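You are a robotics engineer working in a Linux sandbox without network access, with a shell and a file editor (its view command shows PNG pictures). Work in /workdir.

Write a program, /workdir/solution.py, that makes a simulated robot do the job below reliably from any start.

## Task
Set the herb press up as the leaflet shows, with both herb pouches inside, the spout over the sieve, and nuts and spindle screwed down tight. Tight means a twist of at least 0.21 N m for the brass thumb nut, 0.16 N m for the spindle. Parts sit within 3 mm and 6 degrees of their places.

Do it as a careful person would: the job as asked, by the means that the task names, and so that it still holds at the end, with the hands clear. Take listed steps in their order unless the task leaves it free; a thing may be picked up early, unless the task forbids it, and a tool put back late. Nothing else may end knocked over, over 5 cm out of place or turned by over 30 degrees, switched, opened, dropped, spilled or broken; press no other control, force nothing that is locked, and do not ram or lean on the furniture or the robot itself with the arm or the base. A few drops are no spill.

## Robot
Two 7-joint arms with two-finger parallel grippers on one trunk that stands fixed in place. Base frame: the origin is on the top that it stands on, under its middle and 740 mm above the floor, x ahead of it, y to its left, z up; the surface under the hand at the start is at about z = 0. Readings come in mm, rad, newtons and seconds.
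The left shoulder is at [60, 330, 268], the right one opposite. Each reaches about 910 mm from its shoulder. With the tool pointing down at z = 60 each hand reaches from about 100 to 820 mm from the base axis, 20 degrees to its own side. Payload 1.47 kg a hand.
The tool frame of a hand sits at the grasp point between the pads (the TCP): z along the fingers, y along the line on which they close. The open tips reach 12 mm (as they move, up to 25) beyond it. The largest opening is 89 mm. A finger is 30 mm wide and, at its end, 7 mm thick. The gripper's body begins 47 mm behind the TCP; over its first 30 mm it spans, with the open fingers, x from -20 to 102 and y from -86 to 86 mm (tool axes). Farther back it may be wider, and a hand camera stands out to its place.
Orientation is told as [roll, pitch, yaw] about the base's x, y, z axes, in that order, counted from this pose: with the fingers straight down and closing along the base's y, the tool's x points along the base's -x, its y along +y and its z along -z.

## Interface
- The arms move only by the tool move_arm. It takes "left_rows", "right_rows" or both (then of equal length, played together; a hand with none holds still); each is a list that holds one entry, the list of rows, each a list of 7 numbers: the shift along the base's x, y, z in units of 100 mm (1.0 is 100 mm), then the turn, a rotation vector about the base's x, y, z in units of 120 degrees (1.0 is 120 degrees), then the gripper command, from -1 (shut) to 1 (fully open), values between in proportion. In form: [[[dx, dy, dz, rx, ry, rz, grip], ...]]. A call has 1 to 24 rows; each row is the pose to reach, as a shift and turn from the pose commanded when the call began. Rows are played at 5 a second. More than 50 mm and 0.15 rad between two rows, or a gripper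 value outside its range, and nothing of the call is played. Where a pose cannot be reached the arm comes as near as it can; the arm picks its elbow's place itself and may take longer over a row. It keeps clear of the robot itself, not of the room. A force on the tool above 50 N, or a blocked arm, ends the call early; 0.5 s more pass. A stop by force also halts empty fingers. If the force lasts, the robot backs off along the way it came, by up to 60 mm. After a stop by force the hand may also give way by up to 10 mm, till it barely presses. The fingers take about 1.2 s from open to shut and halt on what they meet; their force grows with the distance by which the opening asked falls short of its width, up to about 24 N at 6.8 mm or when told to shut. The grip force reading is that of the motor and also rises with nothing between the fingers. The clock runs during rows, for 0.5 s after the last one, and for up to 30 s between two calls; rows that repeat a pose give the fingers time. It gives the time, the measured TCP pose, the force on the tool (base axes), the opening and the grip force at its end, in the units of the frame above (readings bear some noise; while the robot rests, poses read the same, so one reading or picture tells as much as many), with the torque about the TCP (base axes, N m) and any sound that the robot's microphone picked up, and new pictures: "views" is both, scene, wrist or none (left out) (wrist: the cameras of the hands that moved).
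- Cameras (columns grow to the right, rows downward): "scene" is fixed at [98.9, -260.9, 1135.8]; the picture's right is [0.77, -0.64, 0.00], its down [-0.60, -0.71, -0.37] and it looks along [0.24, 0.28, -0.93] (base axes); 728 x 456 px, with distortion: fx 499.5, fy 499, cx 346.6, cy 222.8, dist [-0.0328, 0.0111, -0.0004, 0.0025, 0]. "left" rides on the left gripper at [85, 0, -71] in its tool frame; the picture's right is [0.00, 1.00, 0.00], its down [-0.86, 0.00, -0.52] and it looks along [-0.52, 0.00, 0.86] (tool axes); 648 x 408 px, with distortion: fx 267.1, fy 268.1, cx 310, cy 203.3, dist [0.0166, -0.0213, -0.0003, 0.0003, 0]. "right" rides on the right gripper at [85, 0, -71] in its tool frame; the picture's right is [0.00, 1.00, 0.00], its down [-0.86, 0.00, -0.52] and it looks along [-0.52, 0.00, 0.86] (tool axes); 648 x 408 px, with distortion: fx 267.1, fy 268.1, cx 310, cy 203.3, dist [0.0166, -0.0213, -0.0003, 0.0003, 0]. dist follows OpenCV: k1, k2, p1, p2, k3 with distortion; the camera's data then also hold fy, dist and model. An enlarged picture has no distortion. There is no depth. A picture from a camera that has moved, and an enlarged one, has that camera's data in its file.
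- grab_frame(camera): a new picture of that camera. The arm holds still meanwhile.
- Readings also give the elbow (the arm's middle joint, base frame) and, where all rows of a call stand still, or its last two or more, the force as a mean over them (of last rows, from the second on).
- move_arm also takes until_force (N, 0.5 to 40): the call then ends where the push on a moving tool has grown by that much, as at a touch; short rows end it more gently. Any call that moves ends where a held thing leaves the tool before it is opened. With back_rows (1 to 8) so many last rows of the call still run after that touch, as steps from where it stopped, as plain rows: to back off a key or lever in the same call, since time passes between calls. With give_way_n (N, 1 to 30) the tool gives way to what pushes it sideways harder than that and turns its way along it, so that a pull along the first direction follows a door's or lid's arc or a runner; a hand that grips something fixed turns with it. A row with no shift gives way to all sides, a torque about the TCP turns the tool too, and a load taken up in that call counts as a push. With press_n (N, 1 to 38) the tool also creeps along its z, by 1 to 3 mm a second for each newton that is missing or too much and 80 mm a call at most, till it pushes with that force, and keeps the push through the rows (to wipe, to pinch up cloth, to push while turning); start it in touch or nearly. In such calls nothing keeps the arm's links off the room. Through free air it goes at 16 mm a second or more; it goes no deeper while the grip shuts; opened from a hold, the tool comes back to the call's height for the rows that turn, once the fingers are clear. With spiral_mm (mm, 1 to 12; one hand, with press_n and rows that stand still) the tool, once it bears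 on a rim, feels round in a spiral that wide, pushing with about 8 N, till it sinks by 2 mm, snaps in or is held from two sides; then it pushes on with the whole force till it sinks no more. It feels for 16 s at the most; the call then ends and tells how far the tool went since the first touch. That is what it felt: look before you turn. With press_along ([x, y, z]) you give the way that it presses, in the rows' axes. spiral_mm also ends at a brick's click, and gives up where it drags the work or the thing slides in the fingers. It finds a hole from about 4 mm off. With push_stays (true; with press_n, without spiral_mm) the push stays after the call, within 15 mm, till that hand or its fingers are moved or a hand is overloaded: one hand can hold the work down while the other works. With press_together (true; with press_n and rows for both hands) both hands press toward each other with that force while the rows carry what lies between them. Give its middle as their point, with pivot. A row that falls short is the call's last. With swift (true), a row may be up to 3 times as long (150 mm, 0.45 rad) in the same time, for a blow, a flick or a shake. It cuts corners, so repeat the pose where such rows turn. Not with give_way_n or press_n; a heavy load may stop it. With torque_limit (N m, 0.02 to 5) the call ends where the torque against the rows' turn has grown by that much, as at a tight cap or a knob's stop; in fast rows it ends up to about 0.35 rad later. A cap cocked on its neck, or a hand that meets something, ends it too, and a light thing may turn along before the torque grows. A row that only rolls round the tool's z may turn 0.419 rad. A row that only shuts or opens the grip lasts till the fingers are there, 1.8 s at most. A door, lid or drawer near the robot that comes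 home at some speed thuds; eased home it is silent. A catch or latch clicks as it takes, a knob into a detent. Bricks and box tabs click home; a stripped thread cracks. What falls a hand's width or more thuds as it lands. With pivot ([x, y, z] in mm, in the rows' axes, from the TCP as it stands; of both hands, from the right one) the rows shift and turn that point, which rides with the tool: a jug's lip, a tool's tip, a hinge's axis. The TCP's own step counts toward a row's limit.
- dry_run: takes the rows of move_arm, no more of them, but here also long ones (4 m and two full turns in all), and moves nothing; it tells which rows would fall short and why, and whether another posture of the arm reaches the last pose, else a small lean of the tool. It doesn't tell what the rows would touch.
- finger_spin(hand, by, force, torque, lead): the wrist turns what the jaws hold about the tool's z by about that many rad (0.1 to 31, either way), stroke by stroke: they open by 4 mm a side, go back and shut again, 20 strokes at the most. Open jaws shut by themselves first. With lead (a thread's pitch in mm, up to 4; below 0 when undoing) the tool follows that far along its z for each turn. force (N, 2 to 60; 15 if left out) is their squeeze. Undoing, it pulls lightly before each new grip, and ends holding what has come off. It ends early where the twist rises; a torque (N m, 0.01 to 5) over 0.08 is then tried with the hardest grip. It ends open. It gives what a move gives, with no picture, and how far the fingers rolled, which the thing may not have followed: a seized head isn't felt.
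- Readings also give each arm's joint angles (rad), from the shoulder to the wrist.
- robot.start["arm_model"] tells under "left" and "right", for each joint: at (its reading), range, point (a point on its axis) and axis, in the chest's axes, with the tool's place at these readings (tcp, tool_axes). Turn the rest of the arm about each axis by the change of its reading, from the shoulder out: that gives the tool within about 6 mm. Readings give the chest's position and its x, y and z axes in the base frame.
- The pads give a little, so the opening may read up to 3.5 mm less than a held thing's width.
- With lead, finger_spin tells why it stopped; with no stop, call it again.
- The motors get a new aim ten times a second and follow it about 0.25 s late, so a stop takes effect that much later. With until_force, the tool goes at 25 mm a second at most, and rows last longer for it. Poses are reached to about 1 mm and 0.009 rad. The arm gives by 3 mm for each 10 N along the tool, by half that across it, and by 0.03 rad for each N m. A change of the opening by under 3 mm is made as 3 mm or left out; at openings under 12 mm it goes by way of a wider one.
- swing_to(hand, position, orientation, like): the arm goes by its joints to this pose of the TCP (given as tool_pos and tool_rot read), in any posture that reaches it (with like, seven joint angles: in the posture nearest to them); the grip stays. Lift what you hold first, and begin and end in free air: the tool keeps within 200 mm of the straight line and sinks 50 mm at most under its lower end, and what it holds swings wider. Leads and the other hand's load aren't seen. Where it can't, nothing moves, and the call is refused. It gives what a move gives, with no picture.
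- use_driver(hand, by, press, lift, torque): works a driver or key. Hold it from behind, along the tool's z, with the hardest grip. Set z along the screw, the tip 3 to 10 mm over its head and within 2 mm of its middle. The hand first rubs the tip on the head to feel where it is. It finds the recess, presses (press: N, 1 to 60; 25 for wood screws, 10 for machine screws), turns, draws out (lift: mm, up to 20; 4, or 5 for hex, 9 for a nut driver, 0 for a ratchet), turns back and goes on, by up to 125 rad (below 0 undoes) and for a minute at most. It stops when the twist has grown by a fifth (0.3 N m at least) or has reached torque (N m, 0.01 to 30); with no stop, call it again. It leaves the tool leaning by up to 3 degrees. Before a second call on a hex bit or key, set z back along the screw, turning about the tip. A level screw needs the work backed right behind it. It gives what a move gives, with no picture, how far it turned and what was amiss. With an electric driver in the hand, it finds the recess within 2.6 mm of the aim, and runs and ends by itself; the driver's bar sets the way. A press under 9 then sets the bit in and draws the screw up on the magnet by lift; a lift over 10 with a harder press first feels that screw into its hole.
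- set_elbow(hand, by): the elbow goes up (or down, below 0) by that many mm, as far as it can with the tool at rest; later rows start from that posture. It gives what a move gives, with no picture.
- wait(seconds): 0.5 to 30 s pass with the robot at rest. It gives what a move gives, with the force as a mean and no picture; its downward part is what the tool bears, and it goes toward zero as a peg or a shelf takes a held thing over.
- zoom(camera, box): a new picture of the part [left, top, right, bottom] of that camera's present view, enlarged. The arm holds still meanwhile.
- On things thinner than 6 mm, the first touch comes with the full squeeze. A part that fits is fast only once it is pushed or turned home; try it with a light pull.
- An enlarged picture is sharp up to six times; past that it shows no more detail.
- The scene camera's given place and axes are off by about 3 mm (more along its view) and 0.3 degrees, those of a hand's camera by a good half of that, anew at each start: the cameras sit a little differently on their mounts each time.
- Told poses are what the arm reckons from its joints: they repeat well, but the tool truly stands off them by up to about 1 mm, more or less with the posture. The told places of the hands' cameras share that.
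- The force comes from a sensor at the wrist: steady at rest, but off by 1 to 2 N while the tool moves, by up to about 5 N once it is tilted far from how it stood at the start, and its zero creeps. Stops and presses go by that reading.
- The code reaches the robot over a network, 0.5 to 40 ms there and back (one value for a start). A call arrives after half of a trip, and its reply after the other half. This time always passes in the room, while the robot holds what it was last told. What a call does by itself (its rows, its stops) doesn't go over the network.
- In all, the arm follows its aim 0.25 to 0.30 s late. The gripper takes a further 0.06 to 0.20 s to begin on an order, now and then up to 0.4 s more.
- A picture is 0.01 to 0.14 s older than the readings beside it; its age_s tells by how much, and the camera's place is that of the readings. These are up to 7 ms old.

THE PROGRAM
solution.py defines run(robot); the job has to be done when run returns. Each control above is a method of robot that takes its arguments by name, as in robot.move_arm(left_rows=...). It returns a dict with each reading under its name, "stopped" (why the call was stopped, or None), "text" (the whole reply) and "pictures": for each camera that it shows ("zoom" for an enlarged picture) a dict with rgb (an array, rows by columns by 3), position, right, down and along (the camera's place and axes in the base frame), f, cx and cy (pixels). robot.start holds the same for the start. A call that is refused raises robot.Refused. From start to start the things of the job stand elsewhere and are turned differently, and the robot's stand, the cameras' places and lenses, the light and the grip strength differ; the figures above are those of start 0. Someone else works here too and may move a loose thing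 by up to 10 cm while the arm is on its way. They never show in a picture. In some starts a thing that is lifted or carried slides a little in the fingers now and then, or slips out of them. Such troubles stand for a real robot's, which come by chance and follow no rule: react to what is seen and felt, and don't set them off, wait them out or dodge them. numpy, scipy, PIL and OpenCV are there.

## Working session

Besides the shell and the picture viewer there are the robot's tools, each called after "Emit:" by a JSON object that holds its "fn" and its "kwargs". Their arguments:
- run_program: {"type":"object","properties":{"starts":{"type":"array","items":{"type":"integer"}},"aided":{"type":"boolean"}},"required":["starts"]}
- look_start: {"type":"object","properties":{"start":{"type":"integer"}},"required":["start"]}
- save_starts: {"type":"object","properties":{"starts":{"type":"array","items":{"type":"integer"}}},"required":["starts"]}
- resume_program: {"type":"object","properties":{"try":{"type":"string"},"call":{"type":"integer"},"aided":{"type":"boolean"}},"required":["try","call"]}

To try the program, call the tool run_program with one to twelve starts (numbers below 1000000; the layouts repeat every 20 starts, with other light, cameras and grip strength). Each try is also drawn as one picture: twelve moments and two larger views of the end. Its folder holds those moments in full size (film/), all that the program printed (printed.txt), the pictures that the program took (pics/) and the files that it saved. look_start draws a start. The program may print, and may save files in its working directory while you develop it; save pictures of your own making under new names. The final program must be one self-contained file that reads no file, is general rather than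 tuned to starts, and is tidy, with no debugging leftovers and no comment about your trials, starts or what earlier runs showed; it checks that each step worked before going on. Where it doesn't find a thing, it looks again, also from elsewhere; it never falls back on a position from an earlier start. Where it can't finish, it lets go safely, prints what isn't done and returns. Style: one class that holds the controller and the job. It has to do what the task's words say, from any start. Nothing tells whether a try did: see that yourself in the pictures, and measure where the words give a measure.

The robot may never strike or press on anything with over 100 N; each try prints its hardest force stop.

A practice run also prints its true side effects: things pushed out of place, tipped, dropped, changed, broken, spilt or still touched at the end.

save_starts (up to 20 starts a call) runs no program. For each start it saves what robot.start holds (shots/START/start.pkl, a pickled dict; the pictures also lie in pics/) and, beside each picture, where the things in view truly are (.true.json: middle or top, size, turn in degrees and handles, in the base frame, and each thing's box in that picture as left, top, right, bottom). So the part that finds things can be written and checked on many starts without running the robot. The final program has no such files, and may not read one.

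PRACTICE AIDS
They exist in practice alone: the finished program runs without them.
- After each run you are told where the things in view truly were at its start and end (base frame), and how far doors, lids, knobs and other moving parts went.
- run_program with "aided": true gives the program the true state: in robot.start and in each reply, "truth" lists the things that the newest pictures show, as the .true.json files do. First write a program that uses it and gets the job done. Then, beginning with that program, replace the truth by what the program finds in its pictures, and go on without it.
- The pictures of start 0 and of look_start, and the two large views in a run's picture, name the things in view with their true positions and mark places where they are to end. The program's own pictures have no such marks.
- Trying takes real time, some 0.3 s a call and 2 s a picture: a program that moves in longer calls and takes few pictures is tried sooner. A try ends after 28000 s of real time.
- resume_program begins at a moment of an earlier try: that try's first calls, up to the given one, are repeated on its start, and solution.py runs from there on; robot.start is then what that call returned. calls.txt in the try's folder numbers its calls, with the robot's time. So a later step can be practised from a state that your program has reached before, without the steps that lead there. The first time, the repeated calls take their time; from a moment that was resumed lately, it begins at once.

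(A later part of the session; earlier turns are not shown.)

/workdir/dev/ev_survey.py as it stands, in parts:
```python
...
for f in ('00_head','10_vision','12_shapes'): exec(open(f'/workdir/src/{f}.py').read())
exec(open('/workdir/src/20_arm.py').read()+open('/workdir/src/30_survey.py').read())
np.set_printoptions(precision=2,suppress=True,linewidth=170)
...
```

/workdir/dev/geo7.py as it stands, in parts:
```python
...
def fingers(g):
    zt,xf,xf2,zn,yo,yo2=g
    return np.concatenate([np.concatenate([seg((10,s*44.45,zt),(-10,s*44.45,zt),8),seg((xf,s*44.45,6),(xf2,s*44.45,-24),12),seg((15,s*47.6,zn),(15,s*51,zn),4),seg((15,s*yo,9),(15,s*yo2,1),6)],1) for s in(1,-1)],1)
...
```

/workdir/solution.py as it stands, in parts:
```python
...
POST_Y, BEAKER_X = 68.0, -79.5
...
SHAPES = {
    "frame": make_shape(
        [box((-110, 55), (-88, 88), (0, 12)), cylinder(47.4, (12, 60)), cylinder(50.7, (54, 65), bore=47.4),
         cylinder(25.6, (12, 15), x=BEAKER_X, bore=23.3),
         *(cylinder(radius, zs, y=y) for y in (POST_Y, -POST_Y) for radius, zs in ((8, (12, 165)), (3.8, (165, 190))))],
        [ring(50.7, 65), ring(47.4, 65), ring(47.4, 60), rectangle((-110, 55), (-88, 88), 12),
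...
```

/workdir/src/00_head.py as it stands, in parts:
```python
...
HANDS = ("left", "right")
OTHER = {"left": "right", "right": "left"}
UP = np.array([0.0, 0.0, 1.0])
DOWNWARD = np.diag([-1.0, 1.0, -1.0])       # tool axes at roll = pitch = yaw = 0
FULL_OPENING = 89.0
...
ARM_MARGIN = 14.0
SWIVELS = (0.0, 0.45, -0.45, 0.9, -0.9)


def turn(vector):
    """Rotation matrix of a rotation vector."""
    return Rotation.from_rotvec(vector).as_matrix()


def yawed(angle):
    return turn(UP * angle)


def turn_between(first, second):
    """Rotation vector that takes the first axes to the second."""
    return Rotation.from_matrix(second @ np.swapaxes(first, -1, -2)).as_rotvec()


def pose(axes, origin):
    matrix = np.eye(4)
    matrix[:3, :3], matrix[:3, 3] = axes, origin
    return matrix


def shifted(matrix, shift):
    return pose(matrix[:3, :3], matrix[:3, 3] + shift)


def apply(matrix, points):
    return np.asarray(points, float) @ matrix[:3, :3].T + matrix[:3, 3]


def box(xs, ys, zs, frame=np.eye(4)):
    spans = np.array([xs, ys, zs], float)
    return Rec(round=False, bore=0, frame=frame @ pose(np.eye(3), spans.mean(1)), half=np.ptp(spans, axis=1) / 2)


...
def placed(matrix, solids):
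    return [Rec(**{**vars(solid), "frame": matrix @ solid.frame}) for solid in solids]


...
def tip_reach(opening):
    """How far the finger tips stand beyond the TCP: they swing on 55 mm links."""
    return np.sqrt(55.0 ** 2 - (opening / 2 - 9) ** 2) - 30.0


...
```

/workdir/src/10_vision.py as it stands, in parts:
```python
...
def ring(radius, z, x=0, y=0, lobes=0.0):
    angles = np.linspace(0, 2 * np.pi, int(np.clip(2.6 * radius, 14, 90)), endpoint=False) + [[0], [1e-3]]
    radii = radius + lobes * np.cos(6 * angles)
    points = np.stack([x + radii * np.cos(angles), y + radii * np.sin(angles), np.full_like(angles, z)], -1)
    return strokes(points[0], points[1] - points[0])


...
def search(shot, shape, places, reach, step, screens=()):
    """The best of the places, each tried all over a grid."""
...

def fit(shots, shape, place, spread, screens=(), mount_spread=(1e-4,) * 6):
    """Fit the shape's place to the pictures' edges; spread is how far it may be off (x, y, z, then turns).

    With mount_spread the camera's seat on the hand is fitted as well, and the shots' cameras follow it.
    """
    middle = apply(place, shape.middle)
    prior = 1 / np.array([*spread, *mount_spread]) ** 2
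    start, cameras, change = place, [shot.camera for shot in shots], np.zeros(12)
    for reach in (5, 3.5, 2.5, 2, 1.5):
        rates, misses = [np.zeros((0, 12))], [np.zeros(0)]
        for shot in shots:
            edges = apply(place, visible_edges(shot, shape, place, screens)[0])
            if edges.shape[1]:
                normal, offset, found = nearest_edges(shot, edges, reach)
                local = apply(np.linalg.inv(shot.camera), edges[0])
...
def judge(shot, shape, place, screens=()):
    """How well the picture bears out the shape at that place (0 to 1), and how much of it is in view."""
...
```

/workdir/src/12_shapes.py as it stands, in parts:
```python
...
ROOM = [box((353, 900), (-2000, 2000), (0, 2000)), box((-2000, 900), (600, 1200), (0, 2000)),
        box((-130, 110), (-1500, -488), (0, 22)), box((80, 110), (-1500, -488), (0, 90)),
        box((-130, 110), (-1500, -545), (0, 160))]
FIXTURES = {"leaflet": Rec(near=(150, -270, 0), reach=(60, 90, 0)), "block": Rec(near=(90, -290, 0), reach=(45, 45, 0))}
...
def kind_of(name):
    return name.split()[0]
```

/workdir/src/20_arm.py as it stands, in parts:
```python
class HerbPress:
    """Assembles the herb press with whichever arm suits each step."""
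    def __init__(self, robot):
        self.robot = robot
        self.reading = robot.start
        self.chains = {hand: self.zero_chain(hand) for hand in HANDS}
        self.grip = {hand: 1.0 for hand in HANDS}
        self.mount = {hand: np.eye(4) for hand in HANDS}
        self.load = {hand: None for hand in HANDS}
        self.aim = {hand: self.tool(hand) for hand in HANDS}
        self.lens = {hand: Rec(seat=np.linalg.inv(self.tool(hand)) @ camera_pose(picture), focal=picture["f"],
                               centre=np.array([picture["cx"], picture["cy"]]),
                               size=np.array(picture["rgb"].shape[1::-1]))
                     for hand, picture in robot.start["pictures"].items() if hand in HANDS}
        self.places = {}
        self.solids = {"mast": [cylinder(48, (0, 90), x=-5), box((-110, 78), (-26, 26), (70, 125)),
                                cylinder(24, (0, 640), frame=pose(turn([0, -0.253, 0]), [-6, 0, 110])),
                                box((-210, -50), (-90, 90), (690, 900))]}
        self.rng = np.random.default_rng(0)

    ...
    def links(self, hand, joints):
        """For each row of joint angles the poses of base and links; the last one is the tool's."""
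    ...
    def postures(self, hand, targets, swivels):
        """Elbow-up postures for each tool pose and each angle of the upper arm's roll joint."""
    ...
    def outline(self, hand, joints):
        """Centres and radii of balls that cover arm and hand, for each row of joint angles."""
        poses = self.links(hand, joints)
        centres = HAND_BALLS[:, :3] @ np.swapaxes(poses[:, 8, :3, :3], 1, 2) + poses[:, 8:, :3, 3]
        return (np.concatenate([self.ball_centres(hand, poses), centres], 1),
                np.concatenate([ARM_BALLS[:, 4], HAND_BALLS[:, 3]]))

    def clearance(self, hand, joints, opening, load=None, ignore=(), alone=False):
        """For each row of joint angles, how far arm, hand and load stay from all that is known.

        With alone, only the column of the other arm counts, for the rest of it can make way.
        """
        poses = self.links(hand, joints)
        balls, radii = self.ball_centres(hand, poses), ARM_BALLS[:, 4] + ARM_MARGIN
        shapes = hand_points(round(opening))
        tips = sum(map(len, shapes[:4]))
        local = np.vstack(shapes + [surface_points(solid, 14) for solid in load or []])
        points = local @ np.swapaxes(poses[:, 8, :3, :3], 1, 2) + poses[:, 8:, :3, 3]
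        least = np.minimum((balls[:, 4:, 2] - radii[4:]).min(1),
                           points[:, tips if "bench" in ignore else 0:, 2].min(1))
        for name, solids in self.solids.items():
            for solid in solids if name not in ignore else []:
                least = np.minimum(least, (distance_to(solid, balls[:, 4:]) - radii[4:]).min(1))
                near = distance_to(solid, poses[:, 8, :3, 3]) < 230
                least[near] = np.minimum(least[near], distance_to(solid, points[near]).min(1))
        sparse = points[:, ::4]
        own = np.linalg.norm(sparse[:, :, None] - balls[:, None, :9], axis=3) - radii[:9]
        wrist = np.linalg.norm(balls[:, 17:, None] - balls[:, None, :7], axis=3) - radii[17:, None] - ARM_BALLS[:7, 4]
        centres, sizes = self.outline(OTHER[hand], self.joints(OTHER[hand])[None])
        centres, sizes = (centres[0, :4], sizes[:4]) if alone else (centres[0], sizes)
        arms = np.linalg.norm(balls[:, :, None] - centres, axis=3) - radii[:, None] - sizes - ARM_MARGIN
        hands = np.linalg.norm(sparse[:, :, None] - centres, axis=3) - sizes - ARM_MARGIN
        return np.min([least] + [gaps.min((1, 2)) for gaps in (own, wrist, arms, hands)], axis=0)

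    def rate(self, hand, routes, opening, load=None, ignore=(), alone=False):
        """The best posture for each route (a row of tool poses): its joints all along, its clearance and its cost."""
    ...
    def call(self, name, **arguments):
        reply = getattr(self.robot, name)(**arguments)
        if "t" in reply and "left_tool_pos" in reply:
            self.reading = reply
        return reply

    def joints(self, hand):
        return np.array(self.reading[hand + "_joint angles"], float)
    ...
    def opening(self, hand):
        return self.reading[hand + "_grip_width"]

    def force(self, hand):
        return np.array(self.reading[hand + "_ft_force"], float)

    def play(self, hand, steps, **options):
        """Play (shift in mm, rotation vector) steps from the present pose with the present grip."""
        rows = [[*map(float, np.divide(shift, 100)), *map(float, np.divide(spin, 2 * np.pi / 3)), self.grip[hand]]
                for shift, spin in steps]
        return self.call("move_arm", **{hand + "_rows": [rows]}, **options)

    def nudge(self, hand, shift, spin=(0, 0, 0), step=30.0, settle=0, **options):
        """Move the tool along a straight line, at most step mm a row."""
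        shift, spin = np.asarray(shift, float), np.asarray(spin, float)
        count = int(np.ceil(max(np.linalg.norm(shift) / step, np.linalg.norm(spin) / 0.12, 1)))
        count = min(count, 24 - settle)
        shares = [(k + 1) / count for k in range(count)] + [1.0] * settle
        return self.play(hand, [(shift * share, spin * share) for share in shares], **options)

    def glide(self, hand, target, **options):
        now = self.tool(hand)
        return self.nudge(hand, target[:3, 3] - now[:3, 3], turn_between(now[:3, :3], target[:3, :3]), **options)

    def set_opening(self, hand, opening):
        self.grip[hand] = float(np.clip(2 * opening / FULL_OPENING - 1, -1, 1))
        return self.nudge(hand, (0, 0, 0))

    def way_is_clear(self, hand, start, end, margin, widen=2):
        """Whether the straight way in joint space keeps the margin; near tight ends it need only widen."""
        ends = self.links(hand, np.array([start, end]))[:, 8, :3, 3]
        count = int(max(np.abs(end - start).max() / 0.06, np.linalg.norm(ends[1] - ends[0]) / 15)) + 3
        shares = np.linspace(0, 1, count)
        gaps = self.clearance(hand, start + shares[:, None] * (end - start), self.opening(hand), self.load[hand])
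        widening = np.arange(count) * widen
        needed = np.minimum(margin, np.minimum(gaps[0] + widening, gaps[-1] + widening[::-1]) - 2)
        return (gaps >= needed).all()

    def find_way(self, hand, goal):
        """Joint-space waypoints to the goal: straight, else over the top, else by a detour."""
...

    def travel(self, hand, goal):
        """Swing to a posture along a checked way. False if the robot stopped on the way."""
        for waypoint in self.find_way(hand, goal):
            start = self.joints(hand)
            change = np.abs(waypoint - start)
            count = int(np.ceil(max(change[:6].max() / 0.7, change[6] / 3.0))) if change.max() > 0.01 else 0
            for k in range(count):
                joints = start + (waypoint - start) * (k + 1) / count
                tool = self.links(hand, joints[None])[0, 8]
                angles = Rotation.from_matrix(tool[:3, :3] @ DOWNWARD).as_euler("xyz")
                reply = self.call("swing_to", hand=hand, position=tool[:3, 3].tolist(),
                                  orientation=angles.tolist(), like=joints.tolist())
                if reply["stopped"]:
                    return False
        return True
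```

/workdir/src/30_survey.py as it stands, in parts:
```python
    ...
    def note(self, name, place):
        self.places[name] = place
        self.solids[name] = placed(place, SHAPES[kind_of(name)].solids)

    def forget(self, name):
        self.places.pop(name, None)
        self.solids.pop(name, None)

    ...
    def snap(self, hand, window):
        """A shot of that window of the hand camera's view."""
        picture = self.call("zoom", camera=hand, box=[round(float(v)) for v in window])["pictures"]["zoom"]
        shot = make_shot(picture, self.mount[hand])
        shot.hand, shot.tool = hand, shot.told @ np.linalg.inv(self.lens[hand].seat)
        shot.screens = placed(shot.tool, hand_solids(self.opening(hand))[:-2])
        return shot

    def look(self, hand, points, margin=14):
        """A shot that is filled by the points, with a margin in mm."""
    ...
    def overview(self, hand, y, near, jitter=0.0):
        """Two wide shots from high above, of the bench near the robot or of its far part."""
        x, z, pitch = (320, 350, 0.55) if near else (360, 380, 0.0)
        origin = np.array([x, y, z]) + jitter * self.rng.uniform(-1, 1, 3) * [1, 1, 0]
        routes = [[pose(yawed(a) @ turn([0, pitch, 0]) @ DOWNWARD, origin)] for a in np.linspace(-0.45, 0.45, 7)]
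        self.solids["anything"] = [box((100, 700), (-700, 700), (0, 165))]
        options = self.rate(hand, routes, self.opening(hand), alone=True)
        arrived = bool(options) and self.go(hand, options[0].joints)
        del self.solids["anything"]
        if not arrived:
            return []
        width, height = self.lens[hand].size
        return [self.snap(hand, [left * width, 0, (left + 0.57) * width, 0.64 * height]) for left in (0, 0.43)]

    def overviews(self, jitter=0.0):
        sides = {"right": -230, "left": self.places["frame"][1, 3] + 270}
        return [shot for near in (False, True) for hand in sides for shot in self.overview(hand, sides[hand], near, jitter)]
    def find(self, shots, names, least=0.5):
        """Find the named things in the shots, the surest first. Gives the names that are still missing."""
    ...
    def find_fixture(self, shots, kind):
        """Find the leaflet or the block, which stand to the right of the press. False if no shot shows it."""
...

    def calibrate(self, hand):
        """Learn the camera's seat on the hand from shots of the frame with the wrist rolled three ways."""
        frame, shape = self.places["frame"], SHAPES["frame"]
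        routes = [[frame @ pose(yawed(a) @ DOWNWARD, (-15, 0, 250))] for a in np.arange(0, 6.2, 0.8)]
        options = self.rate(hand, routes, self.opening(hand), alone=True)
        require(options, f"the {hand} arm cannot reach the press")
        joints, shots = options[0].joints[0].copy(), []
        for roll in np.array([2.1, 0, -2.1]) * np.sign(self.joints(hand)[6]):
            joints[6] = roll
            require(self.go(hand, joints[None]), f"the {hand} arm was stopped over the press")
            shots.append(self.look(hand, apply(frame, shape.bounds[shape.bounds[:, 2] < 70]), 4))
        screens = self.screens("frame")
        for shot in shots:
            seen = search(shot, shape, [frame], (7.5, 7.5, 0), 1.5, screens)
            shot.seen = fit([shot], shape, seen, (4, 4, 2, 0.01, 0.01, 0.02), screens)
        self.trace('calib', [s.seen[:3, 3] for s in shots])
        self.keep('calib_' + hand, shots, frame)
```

```bash
cd /workdir; python - <<'EOF'
s=open('/workdir/src/20_arm.py').read()
i=s.index("    def play(self"); j=s.index("    def way_is_clear")
s=s[:i]+'''    def play(self, hand, steps, **options):
        """Play (shift, rotation vector) steps with the present grip. False if something stopped them."""
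        rows = [[*map(float, np.divide(shift, 100)), *map(float, np.divide(spin, 2 * np.pi / 3)), self.grip[hand]]
                for shift, spin in steps]
        stopped = self.call("move_arm", **{hand + "_rows": [rows]}, **options)["stopped"]
        shift, spin = steps[-1]
        aim = pose(turn(spin) @ self.aim[hand][:3, :3], self.aim[hand][:3, 3] + shift)
        astray = np.linalg.norm(aim[:3, 3] - self.tool(hand)[:3, 3]) > 6
        self.aim[hand] = self.tool(hand) if stopped or astray or "press_n" in options else aim
        return not stopped

    def nudge(self, hand, shift, spin=(0, 0, 0), step=25.0, **options):
        """Move the tool along a straight line, step mm a row if the call has rows enough."""
        shift, spin = np.asarray(shift, float), np.asarray(spin, float)
        count = int(np.ceil(np.clip(max(np.linalg.norm(shift) / step, np.linalg.norm(spin) / 0.12), 1, 23)))
        shares = [(k + 1) / count for k in range(count)] + [1.0]
        return self.play(hand, [(shift * share, spin * share) for share in shares], **options)

    def glide(self, hand, target, **options):
        aim = self.aim[hand]
        return self.nudge(hand, target[:3, 3] - aim[:3, 3], turn_between(aim[:3, :3], target[:3, :3]), **options)

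    def set_opening(self, hand, opening):
        self.grip[hand] = float(np.clip(2 * opening / FULL_OPENING - 1, -1, 1))
        self.nudge(hand, (0, 0, 0))

'''+s[j:]
s=s.replace('''        reply = getattr(self.robot, name)(**arguments)
''','''        try:
            reply = getattr(self.robot, name)(**arguments)
        except self.robot.Refused as refusal:
            raise RuntimeError(f"{name} was refused: {refusal}") from refusal
        self.trace("  call", name, reply) if reply.get("stopped") else None
''')
i=s.index("    def travel(self")
s=s[:i]+'''    def travel(self, hand, goal):
        """Swing to a posture along a checked way."""
        for waypoint in self.find_way(hand, goal):
            start = self.joints(hand)
            change = np.abs(waypoint - start)
            count = int(np.ceil(max(change[:6].max() / 0.7, change[6] / 3.0))) if change.max() > 0.01 else 0
            for k in range(count):
                joints = start + (waypoint - start) * (k + 1) / count
                tool = self.links(hand, joints[None])[0, 8]
                angles = Rotation.from_matrix(tool[:3, :3] @ DOWNWARD).as_euler("xyz")
                stopped = self.call("swing_to", hand=hand, position=tool[:3, 3].tolist(),
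                                    orientation=angles.tolist(), like=joints.tolist())["stopped"]
                self.aim[hand] = self.tool(hand) if stopped else tool
                require(not stopped, f"the {hand} arm was stopped on its way")

    def make_way(self, hand, postures):
        """Park the other arm clear of the hand's way through these postures, unless it is clear already."""
        other, stops = OTHER[hand], np.vstack([self.joints(hand), postures])
        way = np.vstack([np.linspace(start, end, 6) for start, end in zip(stops, stops[1:])])
        centres, radii = self.outline(hand, way)

        def room(joints):
            balls, sizes = self.outline(other, joints)
            gaps = np.linalg.norm(balls[:, None, 4:, None] - centres[:, None], axis=4) - sizes[4:, None] - radii
            return gaps.min((1, 2, 3))

        now = self.joints(other)
        present = room(now[None])[0]
        if present > 70:
            return
        shoulder = self.chains[other].points[0] * [1, 1, 0]
        spots = [pose(yawed(bearing + 2.0) @ DOWNWARD, shoulder + yawed(bearing) @ (reach, 0, height))
                 for bearing in np.linspace(-1.8, 1.8, 19) for reach, height in ((260, 330), (330, 420))]
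        joints, valid = self.postures(other, np.array(spots), (0.0,))
        joints = np.vstack([np.column_stack([joints[valid, :6], np.full(valid.sum(), roll)])
                            for roll in (now[6], -1.2, 1.2)])
        joints = joints[self.clearance(other, joints, self.opening(other)) > 20]
        gaps = room(joints)
        for i in np.argsort(12 * np.abs(joints - now).sum(1) - np.minimum(gaps, 130))[:6]:
            if gaps[i] > present + 10:
                try:
                    return self.travel(other, joints[i])
                except RuntimeError:
                    continue

    def go(self, hand, postures):
        """Clear the way for all the postures and swing to the first."""
        self.make_way(hand, postures)
        self.travel(hand, postures[0])
'''
s=s.replace('''    def clearance(self, hand, joints, opening, load=None, ignore=(), alone=False):''','''    def clearance(self, hand, joints, opening, load=None, ignore=(), alone=False, floor=0.0):''')
s=s.replace('''points[:, tips if "bench" in ignore else 0:, 2].min(1))''','''points[:, tips if "bench" in ignore else 0:, 2].min(1) - floor)''')
s=s.replace('''        gaps = self.clearance(hand, start + shares[:, None] * (end - start), self.opening(hand), self.load[hand])
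''','''        gaps = self.clearance(hand, start + shares[:, None] * (end - start), self.opening(hand), self.load[hand],
                              floor=TRAVEL_FLOOR)
''')
open('/workdir/src/20_arm.py','w').write(s)

s=open('/workdir/src/00_head.py').read()
s=s.replace('''SWIVELS = (0.0, 0.45, -0.45, 0.9, -0.9)
''','''SWIVELS = (0.0, 0.45, -0.45, 0.9, -0.9)
TRAVEL_FLOOR = 50.0                         # swings pass over loose parts, wherever these may have been put


def require(condition, complaint):
    if not condition:
        raise RuntimeError(complaint)
''')
open('/workdir/src/00_head.py','w').write(s)

s=open('/workdir/src/10_vision.py').read()
s=s.replace('''def fit(shots, shape, place, spread, screens=(), mount_spread=(1e-4,) * 6):
    """Fit the shape's place to the pictures' edges; spread is how far it may be off (x, y, z, then turns).
''','''def fit(shots, shape, place, spread, screens=(), mount_spread=(1e-4,) * 6, pivot=None):
    """Fit the shape's place to the pictures' edges; spread is how far it may be off: x, y, z, turns about the pivot.
''').replace("    middle = apply(place, shape.middle)\n","    middle = apply(place, shape.middle) if pivot is None else pivot\n")
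open('/workdir/src/10_vision.py','w').write(s)

s=open('/workdir/src/30_survey.py').read()
s=s.replace('''        arrived = bool(options) and self.go(hand, options[0].joints)
        del self.solids["anything"]
        if not arrived:
            return []
''','''        try:
            require(options, "no posture")
            self.go(hand, options[0].joints)
        except RuntimeError:
            return []
        finally:
            del self.solids["anything"]
''')
s=s.replace('''        picture = self.call("zoom"''','''        picture = self.call("zoom"''')
s=s.replace('''        return shot

    def look''','''        self.keep("snap", shot, picture)
        return shot

    def look''')
i=s.index("    def calibrate")
s=s[:i]+'''    def calibrate(self, hand):
        """Learn the camera's seat on the hand from shots of the frame with the wrist rolled three ways."""
        frame, shape, screens = self.places["frame"], SHAPES["frame"], self.screens("frame")
        routes = [[frame @ pose(yawed(a) @ DOWNWARD, (-15, 0, 250))] for a in np.arange(0, 6.2, 0.8)]
        options = self.rate(hand, routes, self.opening(hand), alone=True)
        require(options, f"the {hand} arm cannot reach the press")
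        joints, shots = options[0].joints[0].copy(), []
        for roll in np.array([2.1, 0, -2.1]) * np.copysign(1, self.joints(hand)[6]):
            joints[6] = roll
            self.go(hand, joints[None])
            shots.append(self.look(hand, apply(frame, shape.bounds[shape.bounds[:, 2] < 70]), 4))
        seen = [fit([shot], shape, search(shot, shape, [frame], (9, 9, 0), 1.5, screens),
                    (4, 4, 2, 0.01, 0.01, 0.02), screens) for shot in shots]
        rates = np.vstack([np.hstack([np.eye(3)[:, :2], -shot.camera[:3, :3]]) for shot in shots])
        x, y, *offset = np.linalg.lstsq(rates, np.concatenate([place[:3, 3] for place in seen]), rcond=None)[0]
        frame = pose(yawed(np.mean([heading(place) for place in seen])), (x, y, 0))
        for shot in shots:
            shot.camera = shot.camera @ pose(np.eye(3), offset)
        for _ in range(2):
            frame = fit(shots, shape, frame, (3, 3, 0.2, 0.002, 0.002, 0.01), screens, (2, 2, 2, 0.005, 0.005, 0.005))
        scores = [judge(shot, shape, frame, screens)[0] for shot in shots]
        self.trace("calibrated", hand, frame[:3, 3], turn_between(np.eye(3), frame[:3, :3]) * 57.3, np.round(scores, 2))
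        [self.keep("calib", shot, [("frame", frame)]) for shot in shots]
        require(np.mean(scores) > 0.5, f"the {hand} camera does not make out the frame")
        self.mount[hand] = np.linalg.inv(shots[0].told) @ shots[0].camera
        self.trace("mount", self.mount[hand][:3, 3], turn_between(np.eye(3), self.mount[hand][:3, :3]) * 57.3)
        self.note("frame", pose(yawed(heading(frame)), frame[:3, 3] * [1, 1, 0]))

    def survey(self):
        """Find the press and what stands round it, calibrate both cameras on it, and find the parts."""
        shots = []
        for hand, y in (("right", -230), ("right", -60), ("left", 200)):
            shots += self.overview(hand, y, near=False)
            if not self.find(shots[-2:], ["frame"], 0.55):
                break
        require("frame" in self.places, "the press frame was not found")
        self.solids["room"] = placed(self.places["frame"], ROOM)
        shots += self.overview("right", -230, near=True)
        for near in (False, True):
            shots += self.overview("left", self.places["frame"][1, 3] + 270, near)
        for kind in FIXTURES:
            found = self.find_fixture(shots, kind) or self.find_fixture(self.overviews(60), kind)
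            require(found, f"the {kind} was not found")
        for hand in HANDS:
            self.persist(self.calibrate, hand)
        for shot in shots:
            shot.camera = shot.told @ self.mount[shot.hand]
        self.find_fixture(shots, "block")
        if self.find(shots, list(STEPS)):
            self.find(shots + self.overviews(70), list(STEPS))
'''
open('/workdir/src/30_survey.py','w').write(s)
s=open('/workdir/src/00_head.py').read()
s=s.replace('''def shifted(''','''def heading(matrix):
    return np.arctan2(matrix[1, 0], matrix[0, 0])


def lean(matrix):
    """Angle between the z axis and the vertical."""
    return np.arccos(np.clip(matrix[2, 2], -1, 1))


def shifted(''')
open('/workdir/src/00_head.py','w').write(s)
EOF
cat > src/14_steps.py <<'EOF'
def make_step(seat, mouth, slack, support, tip, width, ends=None, offsets=(0,), aside=0):
    """How a part is held and where it goes, from the press.

    The fingers reach down to tip over the part's foot and close on that width, offsets away from its axis.
    The foot meets the support at the height of the mouth, and is let go within slack of the height where it ends.
    While its seat is sighted, the part waits aside by so much.
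    """
    angles = np.arange(0, 2 * np.pi, np.pi / 8) if len(offsets) > 1 else [np.pi / 2 if aside else 0]
    grasps = [pose(yawed(a), (0, 0, 0)) @ pose(DOWNWARD, (0, offset, tip + tip_reach(width)))
              for a in angles for offset in offsets if -offset * np.sin(a) < 30]
    return Rec(seat=seat, mouth=mouth, slack=slack, support=support, width=width, grasps=grasps, aside=aside,
               ends=seat[2, 3] if ends is None else ends)


def at(x, y, z, yaw=0.0):
    return pose(yawed(yaw), (x, y, z))


STEPS = {
    "beaker": make_step(at(BEAKER_X, 0, 12), 15, 1.5, "frame", 17, 44),
    "sieve": make_step(at(BEAKER_X, 0, 39), 48, 3, "beaker", 10.5, 46.8),
    "pan": make_step(at(0, 0, 60, np.pi), 65, 2.3, "frame", 10, 5, offsets=(44, -44)),
    "disc": make_step(at(0, 0, 63), 69.5, 1.8, "pan", 3, 49, ends=66),
    "sleeve": make_step(at(0, 0, 63), 72, 2.5, "disc", 38, 58),
    "pouch 1": make_step(at(0, 0, 72), 125, 2, "sleeve", 9, 46.2, ends=118.5),
    "pouch 2": make_step(at(0, 0, 92), 125, 2, "sleeve", 9, 46.2, ends=118.5),
    "plunger": make_step(at(0, 0, 112), 125, 5, "sleeve", 17, 22),
    "crossbar": make_step(at(0, 0, 165), 190, 2.5, "frame", 2.5, 28, aside=45),
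    "nut 1": make_step(at(0, -POST_Y, 181), 190, 12, "frame", 4.5, 29.4, ends=187),
    "nut 2": make_step(at(0, POST_Y, 181), 190, 12, "frame", 4.5, 29.4, ends=187),
    "spindle": make_step(at(0, 0, 148), 181, 6, "crossbar", 71, 45, ends=177),
}


def symmetries(kind, free=False):
    """The turns about its axis after which a part is the same to the fingers."""
    count = {"pan": 1, "crossbar": 2, "spindle": 18 if free else 6}.get(kind, 18)
    return [at(0, 0, 0, 2 * np.pi * k / count) for k in range(count)]


EOF
cat > src/40_job.py <<'EOF'

    # ------------------------------------------------------------------ taking and placing

    def sight(self, shot, name, guess, reach, spread, screens):
        """The place of a thing that the shot shows near the guess, and how well it shows there."""
        shape = SHAPES[kind_of(name)]
        place = search(shot, shape, [guess], (reach, reach, 0), reach / 7, screens)
        place = fit([shot], shape, place, spread, screens)
        self.keep("sight", shot, [(name, place)])
        return place, judge(shot, shape, place, screens)[0]

    def sight_press(self, shot, name, screens):
        """Where the shot shows the frame, and the named part of the press if that is another."""
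        known = self.places["frame"]
        frame, score = self.sight(shot, "frame", known, 2.1, (1, 1, 0.7, 0.002, 0.002, 0.003),
                                  screens + self.screens("frame"))
        self.trace("   frame", frame[:3, 3] - known[:3, 3], turn_between(known[:3, :3], frame[:3, :3]) * 57.3, round(score, 2))
        if name == "frame":
            return frame, frame, score
        guess = frame @ np.linalg.inv(known) @ self.places[name]
        yaw = 0.03 if SHAPES[kind_of(name)].turns else 1e-4
        place, score = self.sight(shot, name, guess, 2.1, (1.5, 1.5, 0.3, 0.004, 0.004, yaw), screens + self.screens(name))
        self.trace("  ", name, (np.linalg.inv(frame) @ place)[:3, 3], round(score, 2))
        return frame, place, score

    def plan(self, name):
        """The hand and grasp that suit both taking the part and seating it, with the postures for each."""
        step, kind, place, plans = STEPS[name], kind_of(name), self.places[name], []
        seat = self.places["frame"] @ shifted(step.seat, (step.ends - step.seat[2, 3]) * UP)
        rise = max(80 - place[2, 3], SHAPES[kind].bounds[:, 2].max() + 30 - step.grasps[0][2, 3] + 25)
        wait = (step.mouth + HOVER - step.ends) * UP
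        takes = [(i, twist @ grasp) for i, grasp in enumerate(step.grasps) for twist in symmetries(kind)]
        puts = [(i, twist @ grasp) for i, grasp in enumerate(step.grasps) for twist in symmetries(kind, True)]
        for hand in HANDS:
            taking = self.rate(hand, [[shifted(place @ grasp, share * rise * UP) for share in (1, 0.5, 0)]
                                      for _, grasp in takes], step.width + 14, ignore=(name, "bench", "block"), alone=True)
            putting = self.rate(hand, [[shifted(seat @ grasp, shift) for shift in (wait + [step.aside, 0, 0], wait, 0)]
                                       for _, grasp in puts], step.width + 8, ignore=self.in_press + [name], alone=True)
            plans += [Rec(name=name, hand=hand, take=take, put=put, grasp=takes[take.index][1],
                          seated=puts[put.index][1],
                          cost=take.cost + put.cost + 0.1 * np.abs(take.joints[0] - put.joints[0]).sum())
                      for take in taking for put in putting if takes[take.index][0] == puts[put.index][0]]
        require(plans, "no arm can both take it and seat it")
        return min(plans, key=lambda plan: plan.cost)

    def take(self, plan):
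        """Look at the part from close by, grip it and lift it."""
        name, hand, step = plan.name, plan.hand, STEPS[plan.name]
        shape, known = SHAPES[kind_of(name)], self.places[name]
        self.trace("take", name, hand, round(plan.take.gap), round(plan.put.gap), plan.take.joints[0], plan.put.joints[0])
        self.go(hand, np.vstack([plan.take.joints, plan.put.joints]))
        self.set_opening(hand, step.width + 14)
        shot = self.look(hand, apply(known, shape.bounds), 20)
        place, score = self.sight(shot, name, known, 8.4, (3, 3, 0.4, 0.003, 0.003, 0.06 if shape.turns else 1e-4),
                                  self.screens(name))
        self.trace("   seen", place[:3, 3], place[:3, 3] - known[:3, 3], round(score, 2))
        if score < 0.55:
            self.forget(name)
            raise RuntimeError("it is no longer where it was")
        self.note(name, place)
        grip = place @ plan.grasp
        rise = self.aim[hand][2, 3] - grip[2, 3]
        self.glide(hand, shifted(grip, rise * UP))
        require(self.glide(hand, grip, until_force=5), "the fingers met something on the way down")
        self.set_opening(hand, step.width - 4 if kind_of(name) == "pouch" else 0)
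        self.trace("   grip", self.opening(hand), self.reading[hand + "_finger_force"], self.force(hand), self.tool(hand)[:3, 3] - grip[:3, 3])
        self.held = Rec(name=name, hand=hand, width=self.opening(hand), place=np.linalg.inv(self.tool(hand)) @ place)
        self.held.place[1, 3] = np.linalg.inv(plan.grasp)[1, 3]
        self.load[hand] = placed(self.held.place, shape.solids)
        self.forget(name)
        require(abs(self.opening(hand) - step.width + 1) < 4.5, "the fingers did not close on it as they should")
        require(self.nudge(hand, rise * UP), "it slipped while it was lifted")
        self.trace("   lifted", self.opening(hand), self.force(hand))

    def sight_load(self, shot):
        """Where the shot shows the held part."""
        name, guess = self.held.name, shot.tool @ self.held.place
        yaw = 0.03 if SHAPES[kind_of(name)].turns else 1e-4
        place, score = self.sight(shot, name, guess, 2.1, (1.5, 1.5, 0.7, 0.02, 0.02, yaw), [])
        change = np.linalg.inv(shot.tool) @ place
        self.trace("   load", change[:3, 3] - self.held.place[:3, 3], turn_between(self.held.place[:3, :3], change[:3, :3]) * 57.3, round(score, 2))
        require(score > 0.5, "it does not show in the fingers")
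        self.held.place = change
        self.load[self.held.hand] = placed(change, SHAPES[kind_of(name)].solids)
        return place

    def line_up(self, plan):
        """Sight the held part and its seat together. Gives the tool's pose for where the part is let go."""
        name, hand, step = plan.name, plan.hand, STEPS[plan.name]
        shape, frame = SHAPES[kind_of(name)], self.places["frame"]
        mouth = apply(frame @ shifted(step.seat, (step.mouth - step.seat[2, 3]) * UP), shape.bounds * [1, 1, 0])
        shot = self.look(hand, np.vstack([apply(self.tool(hand) @ self.held.place, shape.bounds), mouth,
                                          apply(frame, ring(50, 65)[0])]), 8)
        part = self.sight_load(shot)
        frame, support, score = self.sight_press(shot, step.support, placed(part, shape.solids))
        require(score > 0.45, f"the {step.support} does not show where it belongs")
        origin = apply(frame, (*step.seat[:2, 3], step.ends))
        if step.support != "frame":
            origin[:2] = support[:2, 3]
        wanted = frame @ step.seat @ plan.seated @ np.linalg.inv(plan.grasp)
        return pose(yawed(heading(wanted)), origin) @ np.linalg.inv(self.held.place)

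    def lower(self, plan):
        """Bring the held part down into its seat."""
        hand, step = plan.hand, STEPS[plan.name]
        depth = step.mouth - step.ends
        for attempt in range(3):
            self.glide(hand, plan.put.route[0])
            goal = self.line_up(plan)
            self.glide(hand, shifted(goal, (depth + HOVER) * UP))
            beyond = 0 if kind_of(plan.name) == "pouch" else 2.5
            if self.glide(hand, shifted(goal, (depth + 4) * UP), until_force=4):
                self.trace("   above", self.tool(hand)[:3, 3] - goal[:3, 3])
                self.glide(hand, shifted(goal, -beyond * UP), step=1.2, until_force=3)
            self.trace("   down", self.tool(hand)[:3, 3] - goal[:3, 3], self.force(hand), self.opening(hand))
            if attempt and self.tool(hand)[2, 3] > goal[2, 3] + step.slack:
                self.play(hand, 2 * [((0, 0, 0), (0, 0, 0))], press_n=5, spiral_mm=3)
                self.trace("   spiral", self.tool(hand)[:3, 3] - goal[:3, 3], self.reading["text"][:300])
            if self.tool(hand)[2, 3] < goal[2, 3] + step.slack:
                return
            self.nudge(hand, 12 * UP)
        raise RuntimeError("it does not go into its seat")

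    def let_go(self, hand, rise):
        self.set_opening(hand, self.held.width + 11)
        self.held = self.load[hand] = None
        self.nudge(hand, rise * UP)

    def check_seated(self, hand, name):
        step, shape = STEPS[name], SHAPES[kind_of(name)]
        place = self.places["frame"] @ step.seat
        self.note(name, place)
        shot = self.look(hand, np.vstack([apply(place, shape.bounds), apply(self.places["frame"], ring(50, 65)[0])]), 8)
        frame, seen, score = self.sight_press(shot, name, [])
        self.note(name, self.places["frame"] @ np.linalg.inv(frame) @ seen)

    def install(self, name):
        plan = self.plan(name)
        self.take(plan)
        self.travel(plan.hand, plan.put.joints[0])
        self.lower(plan)
        if kind_of(name) in ("nut", "spindle"):
            self.screw(plan)
        self.let_go(plan.hand, STEPS[name].mouth - STEPS[name].ends + 40)
        self.check_seated(plan.hand, name)
        self.in_press.append(name)

    def persist(self, action, *arguments, tries=3):
        """Do something, and do it again while it goes wrong."""
        for left in reversed(range(tries)):
            try:
                return action(*arguments)
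            except RuntimeError as trouble:
                print(f"{action.__name__} {arguments[0]}: {trouble}")
                if not left:
                    raise
EOF
python - <<'EOF'
s=open('/workdir/src/20_arm.py').read()
s=s.replace("        self.places = {}\n","        self.places = {}\n        self.in_press = []\n        self.held = None\n")
open('/workdir/src/20_arm.py','w').write(s)
s=open('/workdir/src/14_steps.py').read()
s=s.replace("STEPS = {","HOVER = 24.0\nSTEPS = {")
open('/workdir/src/14_steps.py','w').write(s)
EOF
cat > dev/tail_common.py <<'EOF'


# ---- dev only
import time, pickle, json, traceback
np.set_printoptions(precision=2, suppress=True, linewidth=200)
T0=time.time()
def dump(name,obj): pickle.dump(obj,open(name+'.pkl','wb'))
KEPT=[]; LOG=[]
def _trace(self,*a):
    a=list(a)
    if a and isinstance(a[-1],dict): a[-1]=str(a[-1].get('stopped'))[:160]
    LOG.append(f"{self.reading['t']:.0f} "+' '.join(str(x) for x in a))
    open('log.txt','a').write(LOG[-1]+'\n')
def _keep(self,tag,shot,what):
    if tag=='snap':
        shot.index=len(KEPT)
        KEPT.append(dict(pic=what,tool=shot.tool,w=self.opening(shot.hand),hand=shot.hand,mount=self.mount[shot.hand].copy(),items=[],t=self.reading['t'],places=dict(self.places),held=self.held and dict(vars(self.held),place=self.held.place.copy())))
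        _trace(self,'  [shot',shot.index,']')
    else:
        KEPT[shot.index]['items']+=what; KEPT[shot.index]['mount']=np.linalg.inv(shot.told)@shot.camera
HerbPress.trace=_trace; HerbPress.keep=_keep
def save_state(self,tag):
    dump('state_'+tag,{k:v for k,v in vars(self).items() if k not in('robot','reading')})
EOF
cat > dev/t_job.py <<'EOF'
def screw(self,plan):
    hand=plan.hand
    self.trace('screw',self.tool(hand)[:3,3],self.joints(hand),self.reading['text'].split('\n')[-4:])
    z=lambda:round(self.tool(hand)[2,3],1)
    room=2.9-self.joints(hand)[6] if self.chains[hand].axes[6]@self.chains[hand].tool[:3,2]>0 else 2.9+self.joints(hand)[6]
    for k in range(int(room/0.8)):
        self.play(hand,[((0,0,0),(0,0,-0.2*(i+1))) for i in range(4)],press_n=4,torque_limit=0.15)
        self.trace('   turn',k,z(),self.force(hand),self.reading[hand+'_moment'],self.reading['stopped'],self.reading.get('sound'))
    for k in range(8):
        r=self.call('finger_spin',hand=hand,by=12.5,force=20,torque=0.28,lead=1.5 if plan.name!='spindle' else 4)
        self.trace('   spin',z(),self.opening(hand),r['text'][:400].split('\nt:')[0],[l for l in r['text'].split('\n') if not l.startswith(('left_','right_','chest','t:'))])
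        if 'twist' in r['text'] or r['stopped']: break
    self.aim[hand]=self.tool(hand)
HerbPress.screw=screw
def run(robot):
    self=HerbPress(robot)
    try:
        self.survey()
        names=list(STEPS)[:-1]
        if lean(self.places['spindle'])<0.3: names=['crossbar','nut 1','nut 2','spindle']
        for name in names:
            save_state(self,name); self.trace('STEP',name)
            self.install(name)
    except Exception as e:
        print(traceback.format_exc()[-600:])
    dump('kept',KEPT); print('real',time.time()-T0)
EOF
cat > build.sh <<'EOF'
#!/bin/bash
cd /workdir; cat src/*.py dev/tail_common.py dev/$1.py > solution.py; python -c "import solution"
EOF
chmod +x build.sh; ./build.sh t_job; python - <<'EOF'
import sys; sys.path.insert(0,'/workdir')
import solution as S, numpy as np
for k,s in S.STEPS.items(): print(k,len(s.grasps),s.grasps[0][:3,3], s.grasps[0][:3,1])
print(np.array([g[:3,3] for g in S.STEPS['pan'].grasps]).T)
EOF
```

```text
beaker 1 [ 0.    0.   40.44] [0. 1. 0.]
sieve 1 [ 0.    0.   33.58] [0. 1. 0.]
pan 22 [ 0.   44.   34.61] [0. 1. 0.]
disc 1 [ 0.    0.   25.77] [0. 1. 0.]
sleeve 1 [ 0.    0.   59.23] [0. 1. 0.]
pouch 1 1 [ 0.    0.   32.16] [0. 1. 0.]
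pouch 2 1 [ 0.    0.   32.16] [0. 1. 0.]
plunger 1 [ 0.    0.   41.96] [0. 1. 0.]
crossbar 1 [ 0.    0.   27.27] [-1.  0.  0.]
nut 1 1 [ 0.   0.  29.2] [0. 1. 0.]
nut 2 1 [ 0.   0.  29.2] [0. 1. 0.]
spindle 1 [ 0.    0.   94.32] [0. 1. 0.]
[[  0.     0.   -16.84  16.84 -31.11 -40.65 -44.   -40.65 -31.11 -16.84  16.84  -0.     0.    16.84 -16.84 -31.11 -40.65 -44.   -40.65 -31.11  16.84 -16.84]
 [ 44.   -44.    40.65 -40.65  31.11  16.84   0.   -16.84 -31.11 -40.65  40.65 -44.    44.   -40.65  40.65  31.11  16.84   0.   -16.84 -31.11  40.65 -40.65]
 [ 34.61  34.61  34.61  34.61  34.61  34.61  34.61  34.61  34.61  34.61  34.61  34.61  34.61  34.61  34.61  34.61  34.61  34.61  34.61  34.61  34.61  34.61]]
```

```bash
cd /workdir; python - <<'EOF'
s=open('/workdir/src/30_survey.py').read()
s=s.replace('''        shots = []
        for hand, y in (("right", -230)''','''        shots = []
        self.solids["room"] = [box((-2000, 2000), (480, 1200), (0, 2000))]
        for hand, y in (("right", -230)''')
open('/workdir/src/30_survey.py','w').write(s)
EOF
./build.sh t_job
```

```text
(no output)
```

Emit:
{"fn": "run_program", "kwargs": {"starts": [0,1,12,6], "aided": true}}

```text
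start 0: the program ran to its end; ended at 70 s after 38 calls; force stops 0; side effects: none; picture: runs/009_start0/film.png
truly, at the start (base frame, mm): white beaker middle [112.0, 159.0, 18.0], turned -20.0 degrees; red sieve middle [225.0, 249.0, 11.0], turned 23.0 degrees; drip pan middle [423.0, 173.0, 12.0], turned 94.0 degrees; drain disc middle [538.0, 318.0, 5.0], turned 109.0 degrees; perforated sleeve middle [607.0, 117.0, 31.0], turned -89.0 degrees; herb pouch middle [401.0, 357.0, 10.0], turned 32.0 degrees; herb pouch middle [533.0, 46.0, 10.0], turned -164.0 degrees; white plunger middle [89.0, -164.0, 18.0], turned 125.0 degrees; green crossbar middle [363.0, -290.0, 8.0], turned 53.0 degrees; brass thumb nut middle [486.0, -245.0, 38.0], turned 90.0 degrees; brass thumb nut middle [486.0, -295.0, 38.0], turned 90.0 degrees; spindle middle [500.0, -27.0, 23.0], turned -57.0 degrees; press frame middle [369.0, -60.0, 95.0], turned -90.0 degrees; press leaflet middle [637.0, -318.0, 133.0], turned -92.0 degrees
truly, at the end (base frame, mm): white beaker middle [107.0, 89.0, 18.0], turned -17.0 degrees; red sieve middle [225.0, 249.0, 11.0], turned 23.0 degrees; drip pan middle [423.0, 173.0, 12.0], turned 94.0 degrees; drain disc middle [538.0, 318.0, 5.0], turned 109.0 degrees; perforated sleeve middle [607.0, 117.0, 31.0], turned -89.0 degrees; herb pouch middle [401.0, 357.0, 10.0], turned 32.0 degrees; herb pouch middle [533.0, 46.0, 10.0], turned -164.0 degrees; green crossbar middle [363.0, -290.0, 8.0], turned 53.0 degrees; brass thumb nut middle [486.0, -245.0, 38.0], turned 90.0 degrees; brass thumb nut middle [486.0, -295.0, 38.0], turned 90.0 degrees; spindle middle [500.0, -27.0, 23.0], turned -57.0 degrees; press frame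 middle [369.0, -60.0, 95.0], turned -90.0 degrees
ceback (most recent call last):
  File "solution.py", line 1180, in run
    self.install(name)
    ~~~~~~~~~~~~^^^^^^
  File "solution.py", line 1117, in install
    self.take(plan)
    ~~~~~~~~~^^^^^^
  File "solution.py", line 1049, in take
    require(abs(self.opening(hand) - step.width + 1) < 4.5, "the fingers did not close on it as they should")
    ~~~~~~~^^^^^^^^^^^^^^^^^^^^^^^^^^^^^^^^^^^^^^^^^^^^^^^^^^^^^^^^^^^^^^^^^^^^^^^^^^^^^^^^^^^^^^^^^^^^^^^^^^
  File "solution.py", line 33, in require
    raise RuntimeError(complaint)
RuntimeError: the fingers did not close on it as they should

real 177.82014441490173

start 1: the program ran to its end; ended at 142 s after 67 calls; force stops 0; side effects: none; picture: runs/009_start1/film.png
truly, at the start (base frame, mm): white beaker middle [159.0, 146.0, 18.0], turned -92.0 degrees; red sieve middle [301.0, 346.0, 11.0], turned 172.0 degrees; drip pan middle [294.0, 218.0, 12.0], turned -80.0 degrees; drain disc middle [553.0, 293.0, 5.0], turned 156.0 degrees; perforated sleeve middle [527.0, 143.0, 31.0], turned 39.0 degrees; herb pouch middle [495.0, 40.0, 10.0], turned -134.0 degrees; herb pouch middle [417.0, 297.0, 10.0], turned 33.0 degrees; white plunger middle [155.0, -201.0, 18.0], turned -110.0 degrees; green crossbar middle [342.0, -181.0, 8.0], turned 88.0 degrees; brass thumb nut middle [436.0, -145.0, 38.0], turned 90.0 degrees; brass thumb nut middle [436.0, -195.0, 38.0], turned 90.0 degrees; spindle middle [249.0, -138.0, 23.0], turned 129.0 degrees; press leaflet middle [587.0, -268.0, 133.0], turned -88.0 degrees; press frame middle [319.0, 40.0, 95.0], turned -90.0 degrees
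truly, at the end (base frame, mm): white beaker middle [266.0, 40.0, 33.0], turned -101.0 degrees; red sieve middle [301.0, 346.0, 11.0], turned 172.0 degrees; drip pan middle [294.0, 218.0, 12.0], turned -80.0 degrees; drain disc middle [553.0, 293.0, 5.0], turned 156.0 degrees; perforated sleeve middle [527.0, 143.0, 31.0], turned 39.0 degrees; herb pouch middle [495.0, 40.0, 10.0], turned -134.0 degrees; herb pouch middle [417.0, 297.0, 10.0], turned 33.0 degrees; white plunger middle [155.0, -201.0, 18.0], turned -110.0 degrees; green crossbar middle [342.0, -181.0, 8.0], turned 88.0 degrees; brass thumb nut middle [436.0, -145.0, 38.0], turned 90.0 degrees; brass thumb nut middle [436.0, -195.0, 38.0], turned 90.0 degrees; spindle middle [249.0, -138.0, 23.0], turned 129.0 degrees; press frame middle [318.0, 40.0, 95.0], turned -90.0 degrees; press leaflet middle [587.0, -268.0, 133.0], turned -88.0 degrees
Traceback (most recent call last):
  File "solution.py", line 1180, in run
    self.install(name)
    ~~~~~~~~~~~~^^^^^^
  File "solution.py", line 1116, in install
    plan = self.plan(name)
  File "solution.py", line 1021, in plan
    require(plans, "no arm can both take it and seat it")
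    ~~~~~~~^^^^^^^^^^^^^^^^^^^^^^^^^^^^^^^^^^^^^^^^^^^^^^
  File "solution.py", line 33, in require
    raise RuntimeError(complaint)
RuntimeError: no arm can both take it and seat it

real 390.277152299881

start 12: the program ran to its end; ended at 92 s after 53 calls; force stops 0; side effects: none; picture: runs/009_start12/film.png
truly, at the start (base frame, mm): white beaker middle [674.0, 48.0, 18.0], turned 86.0 degrees; red sieve middle [272.0, 204.0, 11.0], turned -32.0 degrees; drip pan middle [395.0, 99.0, 12.0], turned -83.0 degrees; drain disc middle [123.0, 148.0, 5.0], turned 127.0 degrees; perforated sleeve middle [524.0, 27.0, 31.0], turned 142.0 degrees; herb pouch middle [353.0, 275.0, 10.0], turned -149.0 degrees; herb pouch middle [612.0, 245.0, 10.0], turned 29.0 degrees; white plunger middle [284.0, -223.0, 18.0], turned -113.0 degrees; green crossbar middle [350.0, -317.0, 8.0], turned 17.0 degrees; brass thumb nut middle [486.0, -245.0, 38.0], turned 90.0 degrees; brass thumb nut middle [486.0, -295.0, 38.0], turned 90.0 degrees; spindle middle [486.0, -350.0, 48.0], turned 90.0 degrees; press frame middle [369.0, -60.0, 95.0], turned -90.0 degrees; press leaflet middle [648.0, -320.0, 133.0], turned -91.0 degrees
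truly, at the end (base frame, mm): white beaker middle [674.0, 48.0, 18.0], turned 86.0 degrees; red sieve middle [272.0, 204.0, 11.0], turned -32.0 degrees; drip pan middle [395.0, 99.0, 12.0], turned -83.0 degrees; drain disc middle [123.0, 148.0, 5.0], turned 127.0 degrees; perforated sleeve middle [524.0, 27.0, 31.0], turned 142.0 degrees; herb pouch middle [353.0, 275.0, 10.0], turned -149.0 degrees; herb pouch middle [612.0, 245.0, 10.0], turned 29.0 degrees; white plunger middle [284.0, -223.0, 18.0], turned -113.0 degrees; green crossbar middle [396.0, -61.0, 173.0], turned 90.0 degrees; brass thumb nut middle [486.0, -245.0, 38.0], turned 90.0 degrees; brass thumb nut middle [486.0, -295.0, 38.0], turned 90.0 degrees; spindle middle [486.0, -350.0, 48.0], turned 90.0 degrees; press leaflet middle [648.0, -320.0, 133.0], turned -91.0 degrees; press frame middle [369.0, -60.0, 95.0], turned -90.0 degrees; stepped side middle [421.0, -689.0, 76.0], turned 0.0 degrees; blue header sign middle [491.0, -685.0, 47.0], turned -90.0 degrees
Traceback (most recent call last):
  File "solution.py", line 1180, in run
    self.install(name)
    ~~~~~~~~~~~~^^^^^^
  File "solution.py", line 1117, in install
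    self.take(plan)
    ~~~~~~~~~^^^^^^
  File "solution.py", line 1037, in take
    raise RuntimeError("it is no longer where it was")
RuntimeError: it is no longer where it was

real 231.45826029777527

start 6: the program ran to its end; ended at 165 s after 76 calls; force stops 0; side effects: press beaker is still touched; picture: runs/009_start6/film.png
truly, at the start (base frame, mm): white beaker middle [346.0, 281.0, 18.0], turned -79.0 degrees; red sieve middle [208.0, 30.0, 11.0], turned -28.0 degrees; drip pan middle [335.0, 126.0, 12.0], turned 101.0 degrees; drain disc middle [114.0, 172.0, 5.0], turned 49.0 degrees; perforated sleeve middle [346.0, -221.0, 31.0], turned 95.0 degrees; herb pouch middle [422.0, 289.0, 10.0], turned -87.0 degrees; herb pouch middle [510.0, 159.0, 10.0], turned 177.0 degrees; white plunger middle [192.0, -119.0, 18.0], turned 156.0 degrees; green crossbar middle [304.0, -319.0, 8.0], turned -172.0 degrees; brass thumb nut middle [486.0, -245.0, 38.0], turned 90.0 degrees; brass thumb nut middle [485.0, -295.0, 38.0], turned 97.0 degrees; spindle middle [503.0, -8.0, 23.0], turned 162.0 degrees; press frame middle [369.0, -60.0, 95.0], turned -90.0 degrees; press leaflet middle [637.0, -353.0, 133.0], turned -91.0 degrees
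truly, at the end (base frame, mm): white beaker middle [316.0, -58.0, 45.0], turned -99.0 degrees; red sieve middle [208.0, 30.0, 11.0], turned -28.0 degrees; drip pan middle [335.0, 126.0, 12.0], turned 101.0 degrees; drain disc middle [114.0, 172.0, 5.0], turned 49.0 degrees; perforated sleeve middle [346.0, -221.0, 31.0], turned 95.0 degrees; herb pouch middle [422.0, 289.0, 10.0], turned -87.0 degrees; herb pouch middle [510.0, 159.0, 10.0], turned 177.0 degrees; white plunger middle [192.0, -119.0, 18.0], turned 156.0 degrees; green crossbar middle [304.0, -319.0, 8.0], turned -172.0 degrees; brass thumb nut middle [486.0, -245.0, 38.0], turned 90.0 degrees; brass thumb nut middle [485.0, -295.0, 38.0], turned 97.0 degrees; spindle middle [503.0, -8.0, 23.0], turned 162.0 degrees; press frame middle [369.0, -60.0, 95.0], turned -90.0 degrees; press leaflet middle [637.0, -353.0, 133.0], turned -91.0 degrees
Traceback (most recent call last):
  File "solution.py", line 1180, in run
    self.install(name)
    ~~~~~~~~~~~~^^^^^^
  File "solution.py", line 1119, in install
    self.lower(plan)
    ~~~~~~~~~~^^^^^^
  File "solution.py", line 1100, in lower
    raise RuntimeError("it does not go into its seat")
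RuntimeError: it does not go into its seat

real 441.0640366077423
```

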